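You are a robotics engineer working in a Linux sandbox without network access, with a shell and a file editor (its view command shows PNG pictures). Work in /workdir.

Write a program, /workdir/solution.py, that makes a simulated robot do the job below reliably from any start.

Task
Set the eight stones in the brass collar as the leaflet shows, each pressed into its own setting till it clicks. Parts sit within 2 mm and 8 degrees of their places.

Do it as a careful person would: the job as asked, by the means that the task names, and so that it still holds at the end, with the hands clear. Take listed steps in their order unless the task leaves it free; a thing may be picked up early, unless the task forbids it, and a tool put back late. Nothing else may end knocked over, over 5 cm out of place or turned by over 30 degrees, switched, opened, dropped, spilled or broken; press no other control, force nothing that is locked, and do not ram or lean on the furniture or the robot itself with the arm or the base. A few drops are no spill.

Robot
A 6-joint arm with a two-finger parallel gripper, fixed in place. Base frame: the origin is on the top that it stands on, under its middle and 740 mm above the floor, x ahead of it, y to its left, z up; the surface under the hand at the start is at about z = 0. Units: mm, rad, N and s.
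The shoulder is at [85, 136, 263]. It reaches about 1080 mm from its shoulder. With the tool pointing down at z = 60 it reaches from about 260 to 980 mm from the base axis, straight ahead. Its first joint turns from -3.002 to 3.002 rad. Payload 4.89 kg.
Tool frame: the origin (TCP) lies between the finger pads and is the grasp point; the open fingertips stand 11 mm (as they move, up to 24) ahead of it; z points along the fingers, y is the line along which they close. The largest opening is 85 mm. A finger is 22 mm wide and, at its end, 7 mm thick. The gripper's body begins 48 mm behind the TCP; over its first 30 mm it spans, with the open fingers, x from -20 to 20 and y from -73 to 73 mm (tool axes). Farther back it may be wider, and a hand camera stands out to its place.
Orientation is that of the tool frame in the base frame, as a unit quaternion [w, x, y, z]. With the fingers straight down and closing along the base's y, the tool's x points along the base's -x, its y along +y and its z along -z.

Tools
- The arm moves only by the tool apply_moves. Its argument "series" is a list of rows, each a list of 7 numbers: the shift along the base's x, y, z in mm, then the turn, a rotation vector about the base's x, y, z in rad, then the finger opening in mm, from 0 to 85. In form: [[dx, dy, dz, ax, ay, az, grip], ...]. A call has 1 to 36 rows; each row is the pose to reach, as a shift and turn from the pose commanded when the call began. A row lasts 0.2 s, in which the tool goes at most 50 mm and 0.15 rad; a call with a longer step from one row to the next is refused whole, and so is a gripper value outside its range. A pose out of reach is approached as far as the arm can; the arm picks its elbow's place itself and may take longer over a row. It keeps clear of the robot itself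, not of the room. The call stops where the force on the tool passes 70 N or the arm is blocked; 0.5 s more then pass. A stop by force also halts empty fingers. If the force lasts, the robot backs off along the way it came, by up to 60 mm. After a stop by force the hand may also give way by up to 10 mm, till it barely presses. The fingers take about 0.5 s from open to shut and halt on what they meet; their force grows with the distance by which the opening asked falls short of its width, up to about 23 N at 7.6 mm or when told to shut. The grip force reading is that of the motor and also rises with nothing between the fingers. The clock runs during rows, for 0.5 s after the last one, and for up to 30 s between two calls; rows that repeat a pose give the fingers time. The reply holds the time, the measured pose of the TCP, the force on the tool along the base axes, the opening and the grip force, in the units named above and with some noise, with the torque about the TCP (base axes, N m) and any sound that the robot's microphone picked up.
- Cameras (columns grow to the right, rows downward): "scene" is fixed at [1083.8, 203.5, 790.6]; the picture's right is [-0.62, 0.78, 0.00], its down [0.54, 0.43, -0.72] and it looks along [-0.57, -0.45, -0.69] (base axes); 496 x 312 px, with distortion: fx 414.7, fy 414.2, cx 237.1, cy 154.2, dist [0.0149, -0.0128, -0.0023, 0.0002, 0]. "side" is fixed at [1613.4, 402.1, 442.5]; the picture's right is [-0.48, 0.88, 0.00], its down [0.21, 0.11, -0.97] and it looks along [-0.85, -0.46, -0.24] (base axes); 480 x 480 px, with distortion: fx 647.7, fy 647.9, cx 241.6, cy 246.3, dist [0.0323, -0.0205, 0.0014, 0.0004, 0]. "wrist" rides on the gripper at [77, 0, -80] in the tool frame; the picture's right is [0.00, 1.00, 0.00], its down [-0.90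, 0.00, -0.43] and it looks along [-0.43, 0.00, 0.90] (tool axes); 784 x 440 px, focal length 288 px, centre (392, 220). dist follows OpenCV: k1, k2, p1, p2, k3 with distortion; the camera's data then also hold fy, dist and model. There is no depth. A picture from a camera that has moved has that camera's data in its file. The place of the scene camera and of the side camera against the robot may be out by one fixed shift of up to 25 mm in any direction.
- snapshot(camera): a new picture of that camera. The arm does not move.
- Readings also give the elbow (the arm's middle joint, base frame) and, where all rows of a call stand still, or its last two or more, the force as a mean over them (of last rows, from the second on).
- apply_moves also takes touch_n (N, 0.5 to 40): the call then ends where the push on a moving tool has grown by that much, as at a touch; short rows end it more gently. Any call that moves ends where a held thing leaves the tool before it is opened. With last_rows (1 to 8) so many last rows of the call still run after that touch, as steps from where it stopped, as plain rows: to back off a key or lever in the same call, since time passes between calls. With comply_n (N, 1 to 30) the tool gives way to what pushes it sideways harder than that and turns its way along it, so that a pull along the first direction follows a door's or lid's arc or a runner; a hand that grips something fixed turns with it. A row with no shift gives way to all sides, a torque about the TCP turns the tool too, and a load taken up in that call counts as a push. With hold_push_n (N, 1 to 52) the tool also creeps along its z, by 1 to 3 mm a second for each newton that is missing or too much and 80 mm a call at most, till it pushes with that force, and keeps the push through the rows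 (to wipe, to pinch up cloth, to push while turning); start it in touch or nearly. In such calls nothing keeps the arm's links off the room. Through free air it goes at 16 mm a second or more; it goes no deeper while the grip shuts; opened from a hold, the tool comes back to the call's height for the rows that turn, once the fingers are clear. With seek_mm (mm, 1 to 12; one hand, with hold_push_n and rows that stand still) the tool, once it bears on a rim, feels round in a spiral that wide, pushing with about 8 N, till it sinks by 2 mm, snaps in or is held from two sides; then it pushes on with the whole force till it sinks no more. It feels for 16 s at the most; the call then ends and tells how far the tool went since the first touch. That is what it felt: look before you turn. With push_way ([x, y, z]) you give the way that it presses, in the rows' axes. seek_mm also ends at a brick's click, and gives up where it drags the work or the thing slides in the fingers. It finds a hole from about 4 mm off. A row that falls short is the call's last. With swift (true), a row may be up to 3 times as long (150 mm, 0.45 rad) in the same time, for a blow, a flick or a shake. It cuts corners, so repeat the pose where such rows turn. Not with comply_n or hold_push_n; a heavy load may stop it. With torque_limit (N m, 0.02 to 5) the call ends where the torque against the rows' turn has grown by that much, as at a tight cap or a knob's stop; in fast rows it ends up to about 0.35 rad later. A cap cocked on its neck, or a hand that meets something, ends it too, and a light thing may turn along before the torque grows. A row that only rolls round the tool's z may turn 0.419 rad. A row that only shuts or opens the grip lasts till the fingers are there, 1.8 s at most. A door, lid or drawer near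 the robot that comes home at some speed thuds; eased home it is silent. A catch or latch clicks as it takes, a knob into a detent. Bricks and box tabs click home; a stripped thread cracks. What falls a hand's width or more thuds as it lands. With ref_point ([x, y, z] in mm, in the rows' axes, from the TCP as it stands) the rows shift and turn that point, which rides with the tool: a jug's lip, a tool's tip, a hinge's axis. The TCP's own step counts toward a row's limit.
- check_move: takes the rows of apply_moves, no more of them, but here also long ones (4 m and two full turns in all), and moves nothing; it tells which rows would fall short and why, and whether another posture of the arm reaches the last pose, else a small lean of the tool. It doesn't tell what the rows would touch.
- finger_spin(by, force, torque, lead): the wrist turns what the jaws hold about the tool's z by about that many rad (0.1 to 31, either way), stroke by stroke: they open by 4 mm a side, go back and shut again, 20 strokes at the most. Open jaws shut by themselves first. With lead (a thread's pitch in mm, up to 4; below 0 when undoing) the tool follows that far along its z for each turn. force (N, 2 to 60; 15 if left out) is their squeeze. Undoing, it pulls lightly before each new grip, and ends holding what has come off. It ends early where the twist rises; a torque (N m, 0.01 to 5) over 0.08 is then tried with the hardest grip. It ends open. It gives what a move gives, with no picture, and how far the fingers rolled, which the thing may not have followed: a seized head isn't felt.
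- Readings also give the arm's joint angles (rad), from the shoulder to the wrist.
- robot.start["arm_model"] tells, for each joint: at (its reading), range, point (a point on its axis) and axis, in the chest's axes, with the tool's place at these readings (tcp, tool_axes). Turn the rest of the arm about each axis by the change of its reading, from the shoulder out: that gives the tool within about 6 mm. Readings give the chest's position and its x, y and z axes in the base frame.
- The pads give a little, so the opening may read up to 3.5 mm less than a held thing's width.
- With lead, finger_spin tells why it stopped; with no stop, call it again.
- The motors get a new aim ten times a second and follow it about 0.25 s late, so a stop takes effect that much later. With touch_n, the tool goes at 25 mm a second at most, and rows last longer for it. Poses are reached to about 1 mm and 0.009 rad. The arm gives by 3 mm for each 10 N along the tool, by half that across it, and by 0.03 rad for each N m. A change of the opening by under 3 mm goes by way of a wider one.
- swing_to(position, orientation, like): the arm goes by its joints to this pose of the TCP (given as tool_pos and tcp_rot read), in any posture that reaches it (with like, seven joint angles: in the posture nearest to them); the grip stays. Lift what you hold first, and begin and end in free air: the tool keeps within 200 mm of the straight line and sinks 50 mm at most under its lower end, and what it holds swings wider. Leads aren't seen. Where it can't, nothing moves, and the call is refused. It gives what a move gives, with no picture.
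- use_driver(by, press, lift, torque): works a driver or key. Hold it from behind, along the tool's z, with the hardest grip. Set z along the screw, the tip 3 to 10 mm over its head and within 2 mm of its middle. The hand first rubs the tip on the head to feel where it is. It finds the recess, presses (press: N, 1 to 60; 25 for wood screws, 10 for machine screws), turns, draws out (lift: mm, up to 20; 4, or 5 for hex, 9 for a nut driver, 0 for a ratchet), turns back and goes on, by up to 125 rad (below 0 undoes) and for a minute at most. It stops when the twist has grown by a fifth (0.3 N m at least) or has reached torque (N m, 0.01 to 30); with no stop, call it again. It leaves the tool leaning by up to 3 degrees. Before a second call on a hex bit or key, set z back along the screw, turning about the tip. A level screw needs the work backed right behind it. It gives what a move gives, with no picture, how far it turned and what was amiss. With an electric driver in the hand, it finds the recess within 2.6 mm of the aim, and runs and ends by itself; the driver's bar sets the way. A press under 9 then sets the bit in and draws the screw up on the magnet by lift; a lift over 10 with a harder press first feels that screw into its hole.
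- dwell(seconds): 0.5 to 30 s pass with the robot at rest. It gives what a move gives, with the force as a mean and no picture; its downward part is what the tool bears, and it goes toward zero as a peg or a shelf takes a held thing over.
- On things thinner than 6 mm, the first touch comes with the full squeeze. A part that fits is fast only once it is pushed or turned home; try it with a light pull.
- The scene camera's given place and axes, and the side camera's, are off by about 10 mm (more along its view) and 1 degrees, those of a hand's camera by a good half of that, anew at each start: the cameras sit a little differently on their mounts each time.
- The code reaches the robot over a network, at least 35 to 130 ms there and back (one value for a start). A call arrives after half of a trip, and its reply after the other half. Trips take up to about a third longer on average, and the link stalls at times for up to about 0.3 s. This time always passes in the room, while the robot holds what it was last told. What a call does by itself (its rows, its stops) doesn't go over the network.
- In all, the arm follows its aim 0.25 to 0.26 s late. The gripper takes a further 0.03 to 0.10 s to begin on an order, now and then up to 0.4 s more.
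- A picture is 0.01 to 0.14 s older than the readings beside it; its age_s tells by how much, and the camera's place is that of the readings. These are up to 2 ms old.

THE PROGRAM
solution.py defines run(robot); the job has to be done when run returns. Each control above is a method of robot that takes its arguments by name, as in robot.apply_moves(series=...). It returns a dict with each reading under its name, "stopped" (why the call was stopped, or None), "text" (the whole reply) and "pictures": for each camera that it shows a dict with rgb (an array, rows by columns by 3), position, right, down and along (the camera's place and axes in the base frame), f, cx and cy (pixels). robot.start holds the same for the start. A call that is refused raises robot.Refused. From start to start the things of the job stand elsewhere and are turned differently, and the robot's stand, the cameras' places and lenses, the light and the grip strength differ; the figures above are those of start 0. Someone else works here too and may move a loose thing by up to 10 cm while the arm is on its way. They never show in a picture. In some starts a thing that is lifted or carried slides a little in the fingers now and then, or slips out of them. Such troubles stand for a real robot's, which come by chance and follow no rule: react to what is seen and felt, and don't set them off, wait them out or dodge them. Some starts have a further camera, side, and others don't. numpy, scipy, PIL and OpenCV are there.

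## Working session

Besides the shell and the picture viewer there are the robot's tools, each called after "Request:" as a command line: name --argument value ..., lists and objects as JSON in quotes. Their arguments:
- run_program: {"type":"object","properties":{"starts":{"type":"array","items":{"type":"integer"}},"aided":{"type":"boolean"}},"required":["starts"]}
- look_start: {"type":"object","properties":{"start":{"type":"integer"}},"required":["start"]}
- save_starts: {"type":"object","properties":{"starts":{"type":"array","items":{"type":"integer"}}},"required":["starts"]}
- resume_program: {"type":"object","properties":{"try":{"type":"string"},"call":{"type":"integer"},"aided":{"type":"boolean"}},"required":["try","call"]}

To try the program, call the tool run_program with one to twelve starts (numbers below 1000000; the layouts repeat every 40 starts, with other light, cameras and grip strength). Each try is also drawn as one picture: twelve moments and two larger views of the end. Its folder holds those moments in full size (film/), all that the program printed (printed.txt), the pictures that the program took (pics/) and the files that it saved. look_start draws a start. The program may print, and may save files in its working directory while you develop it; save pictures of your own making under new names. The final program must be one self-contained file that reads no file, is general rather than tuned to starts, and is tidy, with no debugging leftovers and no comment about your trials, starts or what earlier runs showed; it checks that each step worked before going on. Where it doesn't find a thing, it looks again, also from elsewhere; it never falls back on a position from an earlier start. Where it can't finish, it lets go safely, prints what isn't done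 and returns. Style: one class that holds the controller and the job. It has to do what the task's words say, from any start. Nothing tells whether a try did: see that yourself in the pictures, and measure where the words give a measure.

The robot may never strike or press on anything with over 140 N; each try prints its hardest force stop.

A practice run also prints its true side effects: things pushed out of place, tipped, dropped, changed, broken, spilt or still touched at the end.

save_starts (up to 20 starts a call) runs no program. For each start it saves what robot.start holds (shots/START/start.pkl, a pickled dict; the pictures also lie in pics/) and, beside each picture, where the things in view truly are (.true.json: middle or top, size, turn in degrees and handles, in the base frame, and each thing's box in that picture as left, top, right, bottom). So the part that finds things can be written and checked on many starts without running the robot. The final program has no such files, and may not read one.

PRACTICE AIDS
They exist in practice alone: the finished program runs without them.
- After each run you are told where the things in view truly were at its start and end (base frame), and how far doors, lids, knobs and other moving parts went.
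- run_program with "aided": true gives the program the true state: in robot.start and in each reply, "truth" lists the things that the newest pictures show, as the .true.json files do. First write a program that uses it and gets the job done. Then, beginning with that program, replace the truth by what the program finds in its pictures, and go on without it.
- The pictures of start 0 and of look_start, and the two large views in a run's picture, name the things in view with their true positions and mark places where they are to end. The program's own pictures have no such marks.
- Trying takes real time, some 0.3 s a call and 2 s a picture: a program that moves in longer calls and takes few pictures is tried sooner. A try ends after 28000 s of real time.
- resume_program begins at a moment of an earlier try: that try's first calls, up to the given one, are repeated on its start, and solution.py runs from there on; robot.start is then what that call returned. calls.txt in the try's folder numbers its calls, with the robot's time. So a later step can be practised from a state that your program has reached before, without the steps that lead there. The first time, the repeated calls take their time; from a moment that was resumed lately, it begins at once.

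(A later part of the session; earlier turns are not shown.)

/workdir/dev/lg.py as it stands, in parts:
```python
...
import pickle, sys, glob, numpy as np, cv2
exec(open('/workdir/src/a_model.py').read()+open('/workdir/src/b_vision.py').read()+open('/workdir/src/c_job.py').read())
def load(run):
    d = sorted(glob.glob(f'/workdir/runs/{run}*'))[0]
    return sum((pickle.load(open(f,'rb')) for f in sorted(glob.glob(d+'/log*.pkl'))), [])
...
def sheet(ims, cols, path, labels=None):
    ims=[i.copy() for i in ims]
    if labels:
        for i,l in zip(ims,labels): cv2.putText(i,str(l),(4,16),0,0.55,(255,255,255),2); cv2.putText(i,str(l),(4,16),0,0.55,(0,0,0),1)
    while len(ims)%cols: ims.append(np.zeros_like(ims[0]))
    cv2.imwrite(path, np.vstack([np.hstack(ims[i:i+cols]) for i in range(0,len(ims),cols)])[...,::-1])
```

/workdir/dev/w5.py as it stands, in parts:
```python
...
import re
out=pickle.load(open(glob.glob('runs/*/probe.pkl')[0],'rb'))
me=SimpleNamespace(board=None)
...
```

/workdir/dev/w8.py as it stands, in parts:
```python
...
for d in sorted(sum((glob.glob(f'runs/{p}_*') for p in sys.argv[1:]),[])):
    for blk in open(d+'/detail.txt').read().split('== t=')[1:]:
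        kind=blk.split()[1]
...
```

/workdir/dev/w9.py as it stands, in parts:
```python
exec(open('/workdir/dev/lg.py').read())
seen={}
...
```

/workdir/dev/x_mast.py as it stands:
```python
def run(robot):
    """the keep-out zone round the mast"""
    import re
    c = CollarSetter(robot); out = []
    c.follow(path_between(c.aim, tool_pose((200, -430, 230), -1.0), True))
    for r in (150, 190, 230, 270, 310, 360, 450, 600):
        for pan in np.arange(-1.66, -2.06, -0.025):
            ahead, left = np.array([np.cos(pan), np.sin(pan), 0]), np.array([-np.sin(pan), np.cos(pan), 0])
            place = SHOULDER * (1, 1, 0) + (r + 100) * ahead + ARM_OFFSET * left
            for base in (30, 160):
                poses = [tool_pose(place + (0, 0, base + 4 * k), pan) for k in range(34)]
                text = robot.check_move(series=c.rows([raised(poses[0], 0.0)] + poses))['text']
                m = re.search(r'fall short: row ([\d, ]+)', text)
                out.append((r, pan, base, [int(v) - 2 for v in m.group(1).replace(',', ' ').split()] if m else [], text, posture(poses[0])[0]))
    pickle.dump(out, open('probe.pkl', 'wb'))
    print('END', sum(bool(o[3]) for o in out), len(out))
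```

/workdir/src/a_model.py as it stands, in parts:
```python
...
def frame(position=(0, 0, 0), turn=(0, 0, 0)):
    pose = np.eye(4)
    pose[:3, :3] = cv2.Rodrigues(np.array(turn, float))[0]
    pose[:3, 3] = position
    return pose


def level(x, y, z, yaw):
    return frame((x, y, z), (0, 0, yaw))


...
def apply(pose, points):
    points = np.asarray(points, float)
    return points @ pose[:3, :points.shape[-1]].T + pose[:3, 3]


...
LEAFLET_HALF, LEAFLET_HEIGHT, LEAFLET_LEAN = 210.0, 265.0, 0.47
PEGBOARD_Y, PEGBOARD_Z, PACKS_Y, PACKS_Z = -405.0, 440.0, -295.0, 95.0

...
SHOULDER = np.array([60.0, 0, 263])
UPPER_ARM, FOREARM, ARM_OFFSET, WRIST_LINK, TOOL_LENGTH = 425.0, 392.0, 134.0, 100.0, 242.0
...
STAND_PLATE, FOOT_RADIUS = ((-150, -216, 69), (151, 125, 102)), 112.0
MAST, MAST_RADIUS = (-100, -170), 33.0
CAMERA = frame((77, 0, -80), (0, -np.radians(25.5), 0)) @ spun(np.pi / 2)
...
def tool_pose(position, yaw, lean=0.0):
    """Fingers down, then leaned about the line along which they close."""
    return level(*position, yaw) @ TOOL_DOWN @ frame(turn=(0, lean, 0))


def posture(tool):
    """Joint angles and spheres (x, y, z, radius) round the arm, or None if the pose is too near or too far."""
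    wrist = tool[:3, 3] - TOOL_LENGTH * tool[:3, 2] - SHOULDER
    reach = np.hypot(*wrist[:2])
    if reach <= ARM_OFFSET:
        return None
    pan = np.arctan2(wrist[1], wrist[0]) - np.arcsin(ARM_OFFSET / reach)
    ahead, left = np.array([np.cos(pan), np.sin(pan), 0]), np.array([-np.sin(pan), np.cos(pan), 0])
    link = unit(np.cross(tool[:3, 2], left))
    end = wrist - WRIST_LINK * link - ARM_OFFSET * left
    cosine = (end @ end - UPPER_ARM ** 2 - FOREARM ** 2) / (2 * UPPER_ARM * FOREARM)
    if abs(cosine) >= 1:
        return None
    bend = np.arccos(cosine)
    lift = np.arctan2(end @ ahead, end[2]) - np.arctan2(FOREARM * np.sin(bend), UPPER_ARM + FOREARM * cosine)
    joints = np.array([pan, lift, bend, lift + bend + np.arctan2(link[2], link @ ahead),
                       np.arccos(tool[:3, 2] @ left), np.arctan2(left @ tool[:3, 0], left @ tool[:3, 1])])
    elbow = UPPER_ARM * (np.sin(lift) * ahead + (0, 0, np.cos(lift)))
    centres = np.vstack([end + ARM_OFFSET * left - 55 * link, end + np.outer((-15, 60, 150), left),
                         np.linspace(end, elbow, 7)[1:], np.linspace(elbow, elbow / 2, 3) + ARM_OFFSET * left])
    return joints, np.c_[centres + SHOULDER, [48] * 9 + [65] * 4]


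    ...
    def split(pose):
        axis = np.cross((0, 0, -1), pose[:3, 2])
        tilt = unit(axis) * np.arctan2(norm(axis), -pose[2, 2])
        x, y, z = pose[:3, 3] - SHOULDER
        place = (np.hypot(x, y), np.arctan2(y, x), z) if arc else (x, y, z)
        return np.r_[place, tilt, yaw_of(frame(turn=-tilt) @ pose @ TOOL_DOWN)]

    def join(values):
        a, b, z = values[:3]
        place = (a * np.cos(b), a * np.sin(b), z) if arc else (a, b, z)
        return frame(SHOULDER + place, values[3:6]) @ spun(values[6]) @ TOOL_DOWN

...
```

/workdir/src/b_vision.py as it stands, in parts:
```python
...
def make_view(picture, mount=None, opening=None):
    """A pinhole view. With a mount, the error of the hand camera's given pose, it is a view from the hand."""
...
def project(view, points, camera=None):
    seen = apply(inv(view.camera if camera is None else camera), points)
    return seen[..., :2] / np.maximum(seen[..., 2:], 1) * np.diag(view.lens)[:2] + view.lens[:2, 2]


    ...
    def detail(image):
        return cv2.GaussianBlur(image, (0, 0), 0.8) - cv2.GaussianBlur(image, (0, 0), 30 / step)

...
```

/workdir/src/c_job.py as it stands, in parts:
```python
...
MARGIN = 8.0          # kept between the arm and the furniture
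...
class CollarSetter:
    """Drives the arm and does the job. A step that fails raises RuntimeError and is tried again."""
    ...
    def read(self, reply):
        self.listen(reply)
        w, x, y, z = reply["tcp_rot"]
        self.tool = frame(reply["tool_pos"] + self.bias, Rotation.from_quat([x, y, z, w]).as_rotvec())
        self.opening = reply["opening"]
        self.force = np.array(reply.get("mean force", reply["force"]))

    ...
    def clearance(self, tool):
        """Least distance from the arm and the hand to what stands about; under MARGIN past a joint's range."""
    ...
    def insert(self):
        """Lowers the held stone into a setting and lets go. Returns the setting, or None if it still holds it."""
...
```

View /workdir/dev/o.png

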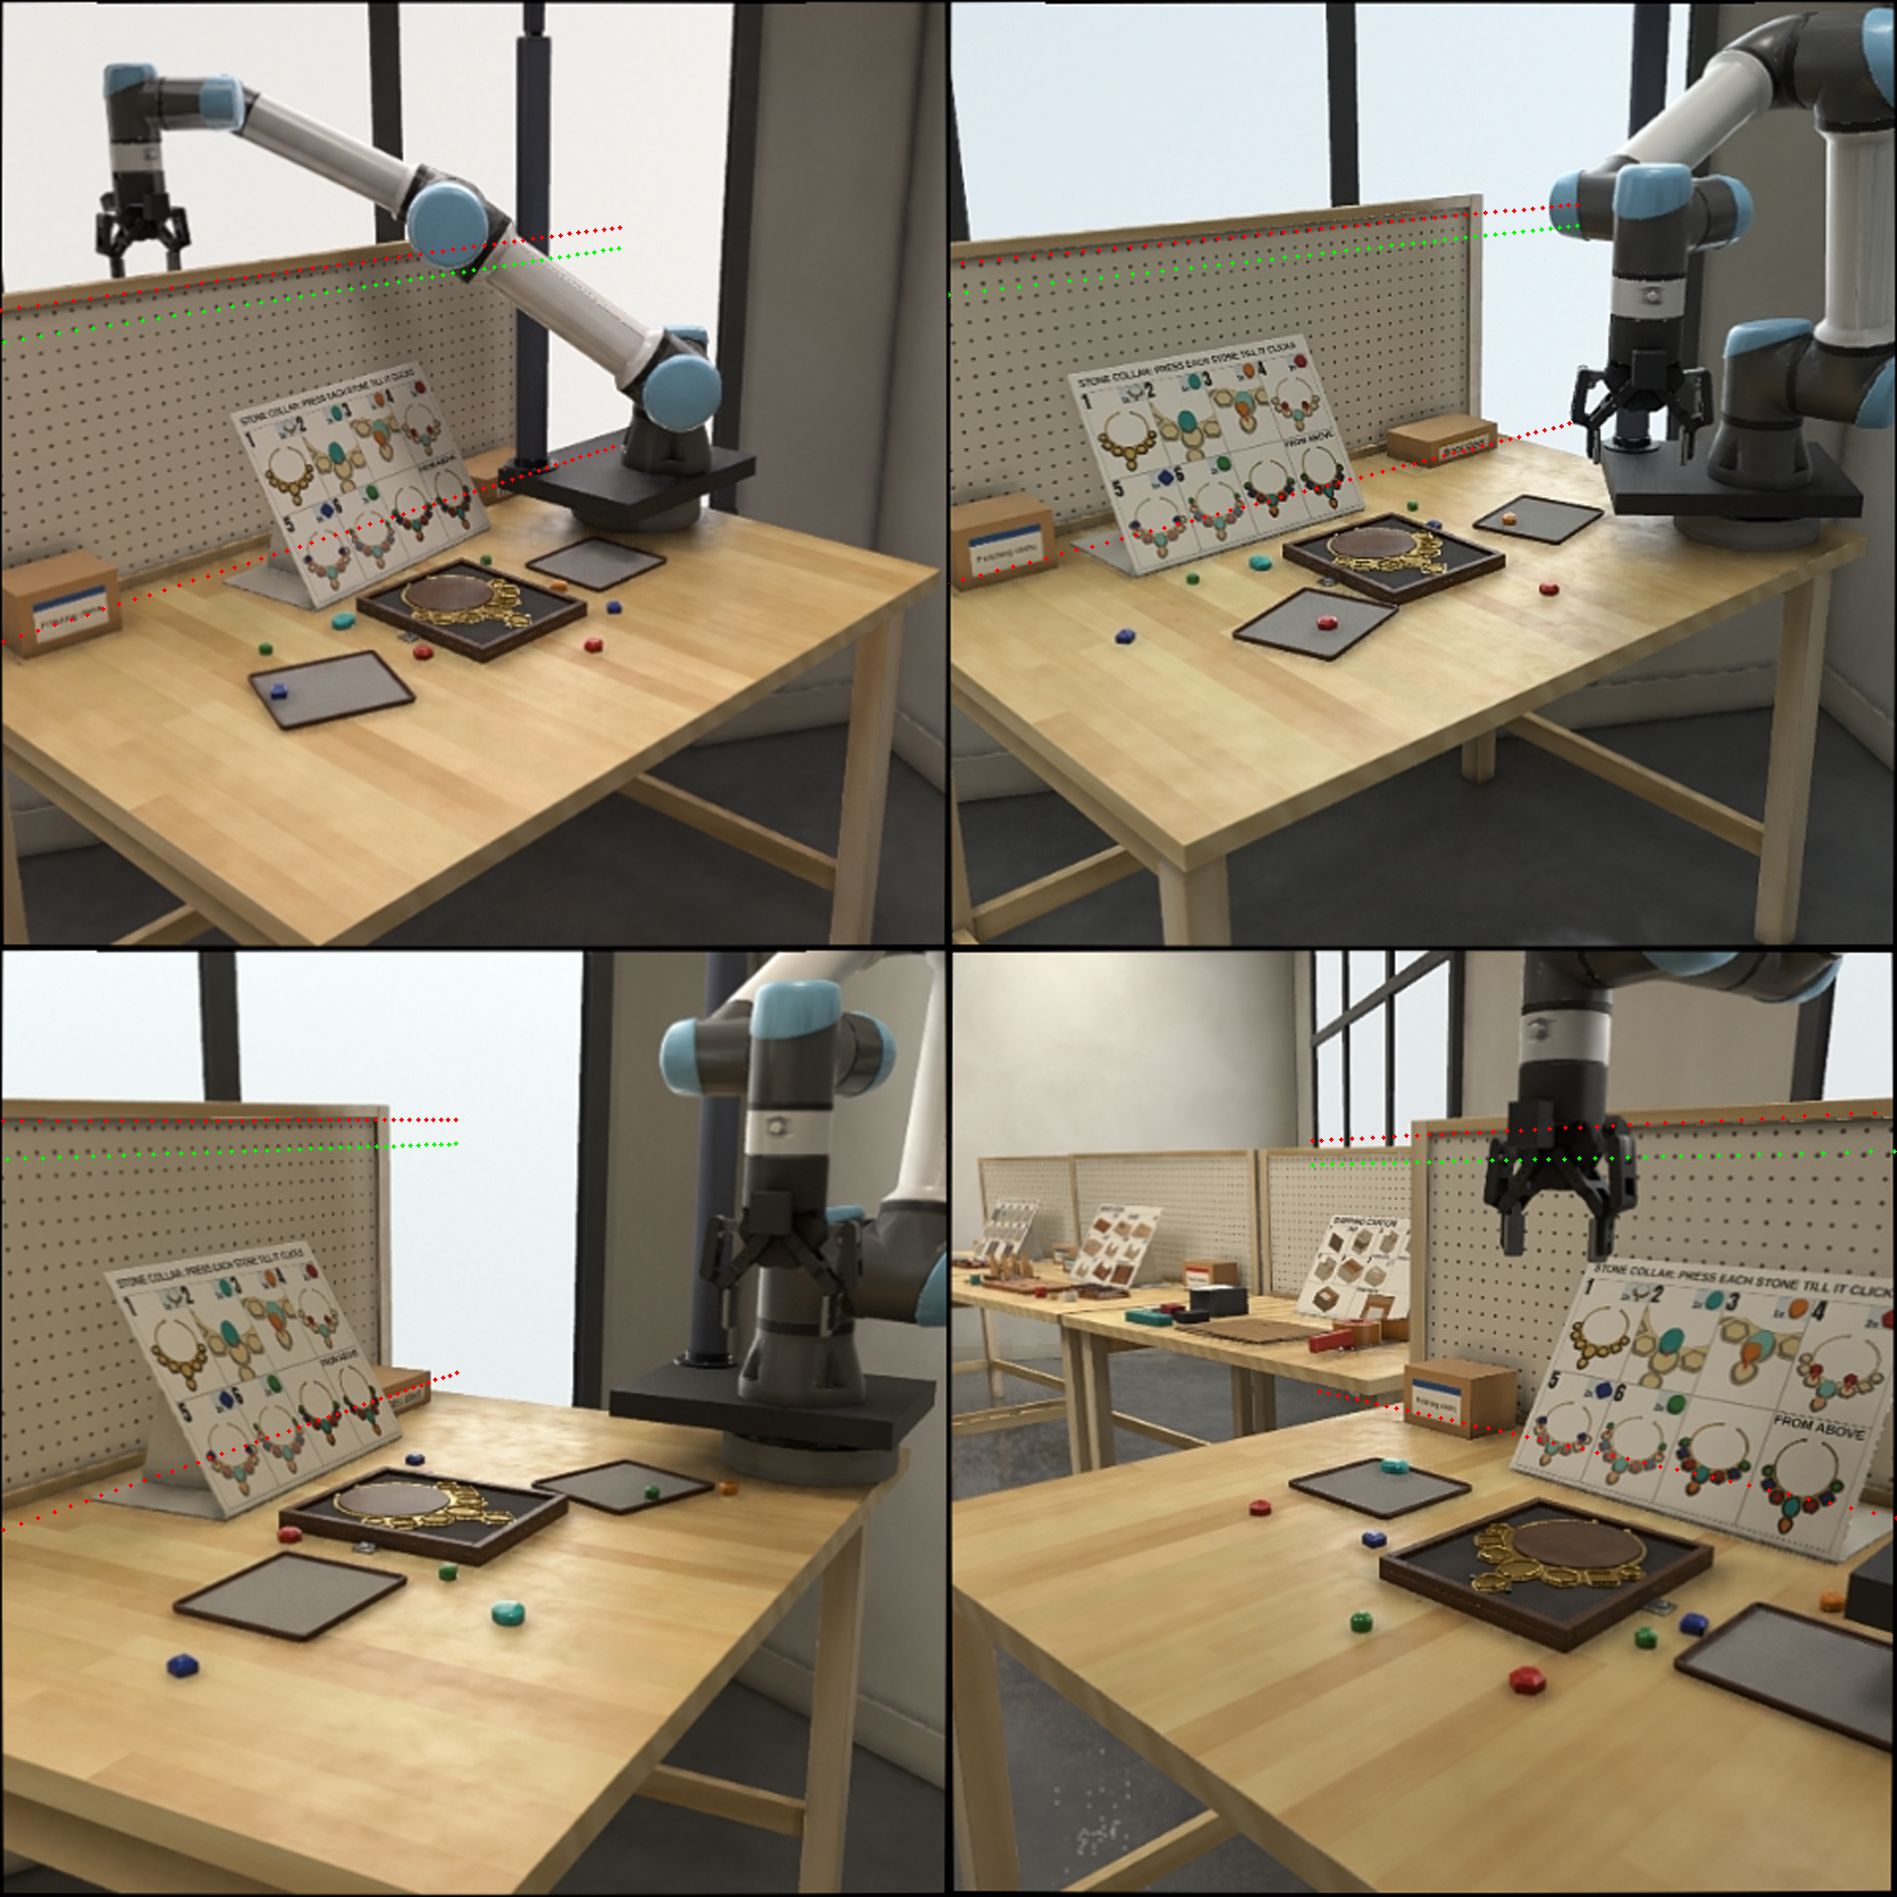

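```bash
cd /workdir && python - <<'E'
import pickle, numpy as np
out=pickle.load(open('runs/036_start1/probe.pkl','rb'))
last=None
for k in range(0,len(out),2):
    r,pan=out[k][:2]
    s=''.join('#' if i in o[3] else '.' for o in out[k:k+2] for i in range(34))
    left=np.array([-np.sin(pan),np.cos(pan)]); ahead=np.array([np.cos(pan),np.sin(pan)]); m=np.array([-160,-170])
    if '#' in s and '.' in s or (last!=('#' in s)): print(r,round(pan,3),'left',round(m@left),'ahead',round(m@ahead),s,out[k][5][2].round(2), 'body' in out[k][4]+out[k+1][4])
    last='#' in s
E
python - <<'E'
import sys; sys.path.insert(0,'dev')
from lg import *
ims=[]
for k in (444,44,512,84):
    s=pickle.load(open(f'shots/{k}/start.pkl','rb'))
    v=make_view(s['pictures']['wrist'])
    board=level(97,-500,0,-np.pi/2)
    im=v.rgb.astype(np.uint8).copy()
    for y,z,col in ((-405,0,(255,0,0)),(-450,0,(0,255,0)),(-450,460,(0,0,255)),(-480,0,(0,255,255)),(-480,460,(255,0,255))):
        for p in project(v,apply(board,[(x,y,z) for x in range(-800,801,10)])):
            if abs(p).max()<3000: cv2.circle(im,(int(p[0]+.5),int(p[1]+.5)),1,col,-1)
    ims.append(im)
sheet(ims,2,'dev/o.png',[444,44,512,84])
E
```

```text
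150 -1.66 left -144 ahead 184 .................................................................... 2.78 False
150 -2.01 left -73 ahead 222 ##.............................................#.#..#...##.####..### 2.78 True
150 -2.035 left -67 ahead 224 #####.............#.#.############################################## 2.78 True
190 -1.66 left -144 ahead 184 .................................................................... 2.68 False
190 -1.885 left -100 ahead 211 ##########.......................................................... 2.68 True
190 -1.91 left -94 ahead 214 ########################............................................ 2.68 True
230 -1.66 left -144 ahead 184 .................................................................... 2.58 False
230 -1.86 left -105 ahead 209 #.################################.###.............................. 2.58 True
270 -1.66 left -144 ahead 184 .................................................................... 2.47 False
270 -1.86 left -105 ahead 209 ...................................#########..###################### 2.47 True
270 -1.885 left -100 ahead 211 ..............###################################################### 2.47 True
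270 -1.91 left -94 ahead 214 #.################################################################## 2.47 True
310 -1.66 left -144 ahead 184 .................................................................... 2.37 False
310 -1.91 left -94 ahead 214 ########..................................................########## 2.37 True
310 -1.935 left -89 ahead 216 ###########..........................############################### 2.37 True
310 -1.96 left -84 ahead 218 #############...........############################################ 2.37 True
360 -1.66 left -144 ahead 184 .................................................................... 2.23 False
360 -1.91 left -94 ahead 214 ..################################.................................. 2.23 True
360 -1.935 left -89 ahead 216 ##################################.................................. 2.23 True
360 -1.96 left -84 ahead 218 ###############################..................................... 2.23 True
360 -1.985 left -78 ahead 220 #############################....................................... 2.23 True
450 -1.66 left -144 ahead 184 .................................................................... 1.98 False
450 -1.91 left -94 ahead 214 ......................#######################....................... 1.98 True
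450 -1.935 left -89 ahead 216 ..............#####################################................. 1.98 True
450 -1.96 left -84 ahead 218 .......################################################............. 1.98 True
450 -1.985 left -78 ahead 220 ###########################################################......... 1.98 True
600 -1.66 left -144 ahead 184 .................................................................... 1.49 False
600 -1.96 left -84 ahead 218 .............................................................####### 1.49 True
600 -1.985 left -78 ahead 220 ..........................................########################## 1.49 True
600 -2.01 left -73 ahead 222 ..............................###################################### 1.49 True
600 -2.035 left -67 ahead 224 .......................############################################# 1.49 True
600 -2.06 left -61 ahead 225 ..................################################################## 1.49 True
```

View /workdir/dev/o.png

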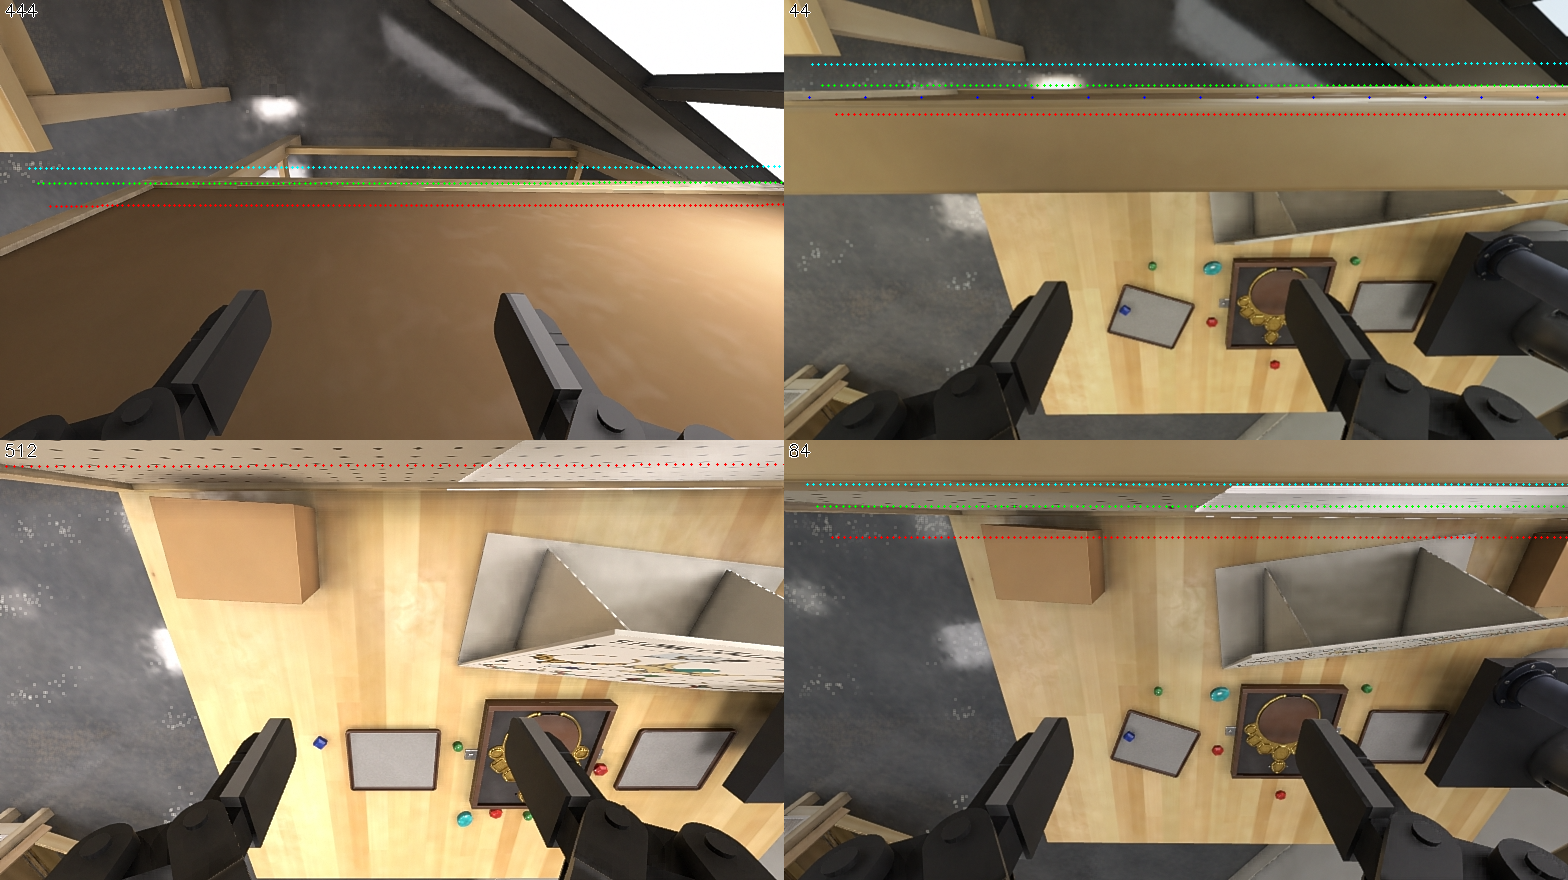

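```bash
cd /workdir && ls runs/*/probe.pkl; cat > dev/y1.py <<'E'
exec(open('/workdir/dev/lg.py').read())
import re
np.set_printoptions(suppress=True, precision=2, linewidth=200)
f=[p for p in sorted(glob.glob('runs/*/probe.pkl')) if '036' not in p][-1]
out=pickle.load(open(f,'rb'))
s=pickle.load(open('shots/1/start.pkl','rb'))
c=CollarSetter(SimpleNamespace(start=s))
for R in (33,44,50,54,58):
    MAST_RADIUS=R
    a=b=n=0; bad=[]
    for tool,k,text in out:
        m=re.search(r'fall short: row ([\d, ]+)',text)
        rows=[int(v) for v in m.group(1).replace(',',' ').split()] if m else []
        short=k in rows
        ok=c.clearance(tool)>=MARGIN
        a+=ok and short; b+=(not ok) and not short; n+=ok
        if ok and short: bad.append((tool,text))
    print(R,'accepted',n,'of which short',a,'rejected but fine',b)
for tool,text in bad[:25]:
    print(tool[:3,3],posture(tool)[0],round(c.clearance(tool),1),text[:130])
for d in sorted(glob.glob('runs/029*')+glob.glob('runs/03[0-4]*')):
    for l in open(d+'/detail.txt'):
        if 'SHORT' in l:
            p=eval(re.search(r'tool_pos: (\[.*?\])',l).group(1)); w,x,y,z=eval(re.search(r'tcp_rot: (\[.*?\])',l).group(1))
            t=frame(p,Rotation.from_quat([x,y,z,w]).as_rotvec()); r=[]
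            for MAST_RADIUS in (33,54): r.append(round(c.clearance(t),1))
            print(d,p,r,posture(t) and posture(t)[0])
E
python dev/y1.py
```

```text
runs/020_start45/probe.pkl
runs/036_start1/probe.pkl
33 accepted 1771 of which short 35 rejected but fine 164
44 accepted 1669 of which short 17 rejected but fine 248
50 accepted 1608 of which short 11 rejected but fine 303
54 accepted 1579 of which short 11 rejected but fine 332
58 accepted 1540 of which short 11 rejected but fine 371
[189.29  11.2  130.  ] [ 0.12 -0.08  2.69  1.98  2.18 -0.67] 9.2 would fall short: row 8, 9 (row 8: the arm would meet the robot's body; short by 4.0 mm and 0.0 rad; no clear posture reaches the 
[ 230.48 -102.34  130.  ] [-1.31 -0.42  2.72  1.99  1.55  0.05] 15.8 would fall short: row 4, 5 (row 4: the arm would meet the robot's body; short by 3.0 mm and 0.0 rad; no clear posture reaches the 
[208.58 -35.3  130.  ] [-1.2  -0.33  2.69  1.77  1.6  -0.05] 17.3 would fall short: row 4, 5 (row 4: the arm would meet the robot's body; short by 24.0 mm and 0.0 rad; no clear posture reaches the
[249.91 -13.67  80.  ] [-1.09 -0.05  2.74  2.1   1.46  0.17] 11.6 would fall short: row 4, 5 (row 4: the arm would meet the robot's body; short by 6.0 mm and 0.0 rad; another posture of the arm re
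[ 302.58 -199.31   30.  ] [-0.63  0.99  2.71  4.11  2.25 -2.17] 16.7 would fall short: row 10 (row 10: the arm would meet the robot's body; short by 29.0 mm and 0.0 rad; no clear posture reaches the 
[ 146.87 -339.08   30.  ] [-1.42  1.01  2.71  4.28  2.   -2.56] 11.6 would fall short: row 7, 8 (row 7: the arm would meet the robot's body; short by 11.0 mm and 0.0 rad; no clear posture reaches the
[352.2  184.02  30.  ] [ 0.38  0.92  2.75  4.18  1.87 -2.65] 8.5 would fall short: row 13 (row 13: the arm would meet the robot's body; short by 22.0 mm and 0.0 rad; no clear posture reaches the 
[311.18 151.65  30.  ] [ 0.74  1.01  2.67  3.9   2.48 -1.85] 9.5 would fall short: row 13 (row 13: the arm would meet the robot's body; short by 30.0 mm and 0.0 rad; no clear posture reaches the 
[ 287.26 -278.     80.  ] [-0.93  0.99  2.73  4.46  2.09 -2.65] 13.8 would fall short: row 9, 10 (row 9: the arm would meet the robot's body; short by 10.0 mm and 0.0 rad; no clear posture reaches th
[ 233.87 -293.51   80.  ] [-0.95  0.95  2.7   4.26  2.31 -2.38] 18.0 would fall short: row 9 (row 9: the arm would meet the robot's body; short by 26.0 mm and 0.0 rad; no clear posture reaches the la
[ 160.3  -314.19   30.  ] [-1.08  0.88  2.58  3.59  2.5  -1.73] 10.4 would fall short: row 8 (row 8: the arm would meet the robot's body; short by 10.0 mm and 0.0 rad; no clear posture reaches the la
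runs/029_start26 [253.4, -123.9, 80.7] [np.float64(4.2), np.float64(4.2)] [-1.26 -0.12  2.77  2.43  1.52  0.42]
runs/032_start357 [39.7, -337.4, 78.5] [np.float64(12.8), np.float64(-8.2)] [-1.85  0.21  2.57  2.81  1.82  1.11]
runs/034_start444 [-444.2, -634.6, 445.3] [np.float64(-8.5), np.float64(-8.5)] [-2.41  0.99  0.07  1.07  1.57 -2.41]
runs/034_start444 [-443.1, -633.8, 448.6] [np.float64(-11.5), np.float64(-11.5)] [-2.41  1.    0.05  1.05  1.57 -2.41]
runs/034_start444 [-442.3, -633.3, 452.1] [-inf, -inf] None
runs/034_start445 [19.0, -363.1, 53.9] [np.float64(14.6), np.float64(-6.4)] [-1.86  0.37  2.54  2.99  1.86 -1.84]
runs/034_start445 [19.0, -363.1, 53.8] [np.float64(14.7), np.float64(-6.3)] [-1.86  0.37  2.54  2.99  1.86 -1.84]
runs/034_start445 [19.0, -363.1, 53.8] [np.float64(14.7), np.float64(-6.3)] [-1.86  0.37  2.54  2.99  1.86 -1.84]
runs/034_start445 [19.0, -363.1, 53.8] [np.float64(14.7), np.float64(-6.3)] [-1.86  0.37  2.54  2.99  1.86 -1.84]
runs/034_start454 [57.2, -363.8, 62.5] [np.float64(15.7), np.float64(-5.3)] [-1.9   0.28  2.44  2.58  1.65  2.59]
runs/034_start454 [57.2, -363.8, 62.5] [np.float64(15.7), np.float64(-5.3)] [-1.9   0.28  2.44  2.58  1.65  2.59]
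runs/034_start454 [57.2, -363.9, 62.5] [np.float64(15.7), np.float64(-5.3)] [-1.9   0.28  2.44  2.58  1.65  2.59]
runs/034_start454 [57.2, -363.9, 62.5] [np.float64(15.7), np.float64(-5.3)] [-1.9   0.28  2.44  2.58  1.65  2.59]
```

```bash
cd /workdir && python - <<'E'
p='src/a_model.py'; s=open(p).read()
s=s.replace("MAST, MAST_RADIUS = (-100, -170), 33.0","MAST, MAST_RADIUS = (-100, -170), 45.0      # with the room that the robot itself keeps round it")
s=s.replace("""np.linspace(end, elbow, 7)[1:], np.linspace(elbow, elbow / 2, 3) + ARM_OFFSET * left])
    return joints, np.c_[centres + SHOULDER, [48] * 9 + [65] * 4]""","""np.linspace(end, elbow, 9)[1:], np.linspace(elbow, elbow / 2, 3) + ARM_OFFSET * left])
    return joints, np.c_[centres + SHOULDER, [48] * 4 + [57] * 2 + [48] * 5 + [65] * 4]""")
s=s.replace("PEGBOARD_Y, PEGBOARD_Z, PACKS_Y, PACKS_Z = -405.0, 440.0, -295.0, 95.0","PEGBOARD_Y, PEGBOARD_Z, PACKS_Y, PACKS_Z = -405.0, 465.0, -295.0, 95.0")
open(p,'w').write(s)
E
cat > dev/y2.py <<'E'
exec(open('/workdir/dev/lg.py').read())
import re
np.set_printoptions(suppress=True, precision=2, linewidth=200)
s=pickle.load(open('shots/1/start.pkl','rb'))
c=CollarSetter(SimpleNamespace(start=s))
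a=b=n=0
for tool,k,text in pickle.load(open('runs/020_start45/probe.pkl','rb')):
    m=re.search(r'fall short: row ([\d, ]+)',text)
    short=k in ([int(v) for v in m.group(1).replace(',',' ').split()] if m else [])
    ok=c.clearance(tool)>=MARGIN
    a+=ok and short; b+=(not ok) and not short; n+=ok
    if ok and short and posture(tool)[0][0]<-1.6: print(tool[:3,3],posture(tool)[0],c.clearance(tool))
print(n,a,b)
worst=[]
for r,pan,base,rows,text,_ in pickle.load(open('runs/036_start1/probe.pkl','rb')):
    ahead, left = np.array([np.cos(pan), np.sin(pan), 0]), np.array([-np.sin(pan), np.cos(pan), 0])
    place = SHOULDER * (1, 1, 0) + (r + 100) * ahead + ARM_OFFSET * left
    for k in rows:
        worst.append((round(c.clearance(tool_pose(place+(0,0,base+4*max(k,0)),pan)),1),r,round(pan,3),base+4*k))
print(sorted(worst)[-8:])
for x,y in ((80,-425),(77,-423),(73,-423),(108,-435),(110,-491)):
    print(x,y,[round(c.clearance(tool_pose((x,y,z),0)),1) for z in (45,55,65,80,100)])
E
python dev/y2.py
```

```text
[  69.08 -565.08   30.  ] [-1.99  0.83  2.32  3.73  1.13 -0.57] 11.099475150788372
[  45.85 -559.21   30.  ] [-1.95  0.79  2.33  3.71  1.32 -0.35] 11.573793466259701
1651 13 262
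[(np.float64(4.5), 270, np.float64(-1.86), 252), (np.float64(4.6), 270, np.float64(-1.86), 220), (np.float64(4.6), 270, np.float64(-1.86), 240), (np.float64(4.6), 270, np.float64(-1.86), 244), (np.float64(4.7), 270, np.float64(-1.86), 236), (np.float64(4.8), 270, np.float64(-1.86), 224), (np.float64(4.8), 270, np.float64(-1.86), 228), (np.float64(4.8), 270, np.float64(-1.86), 232)]
80 -425 [np.float64(5.5), np.float64(10.5), np.float64(15.3), np.float64(15.4), np.float64(15.3)]
77 -423 [np.float64(4.6), np.float64(9.8), np.float64(13.6), np.float64(13.5), np.float64(12.7)]
73 -423 [np.float64(3.1), np.float64(8.6), np.float64(11.7), np.float64(11.4), np.float64(10.4)]
108 -435 [np.float64(15.5), np.float64(18.6), np.float64(22.6), np.float64(29.8), np.float64(30.4)]
110 -491 [np.float64(18.4), np.float64(18.3), np.float64(19.0), np.float64(21.4), np.float64(26.7)]
```

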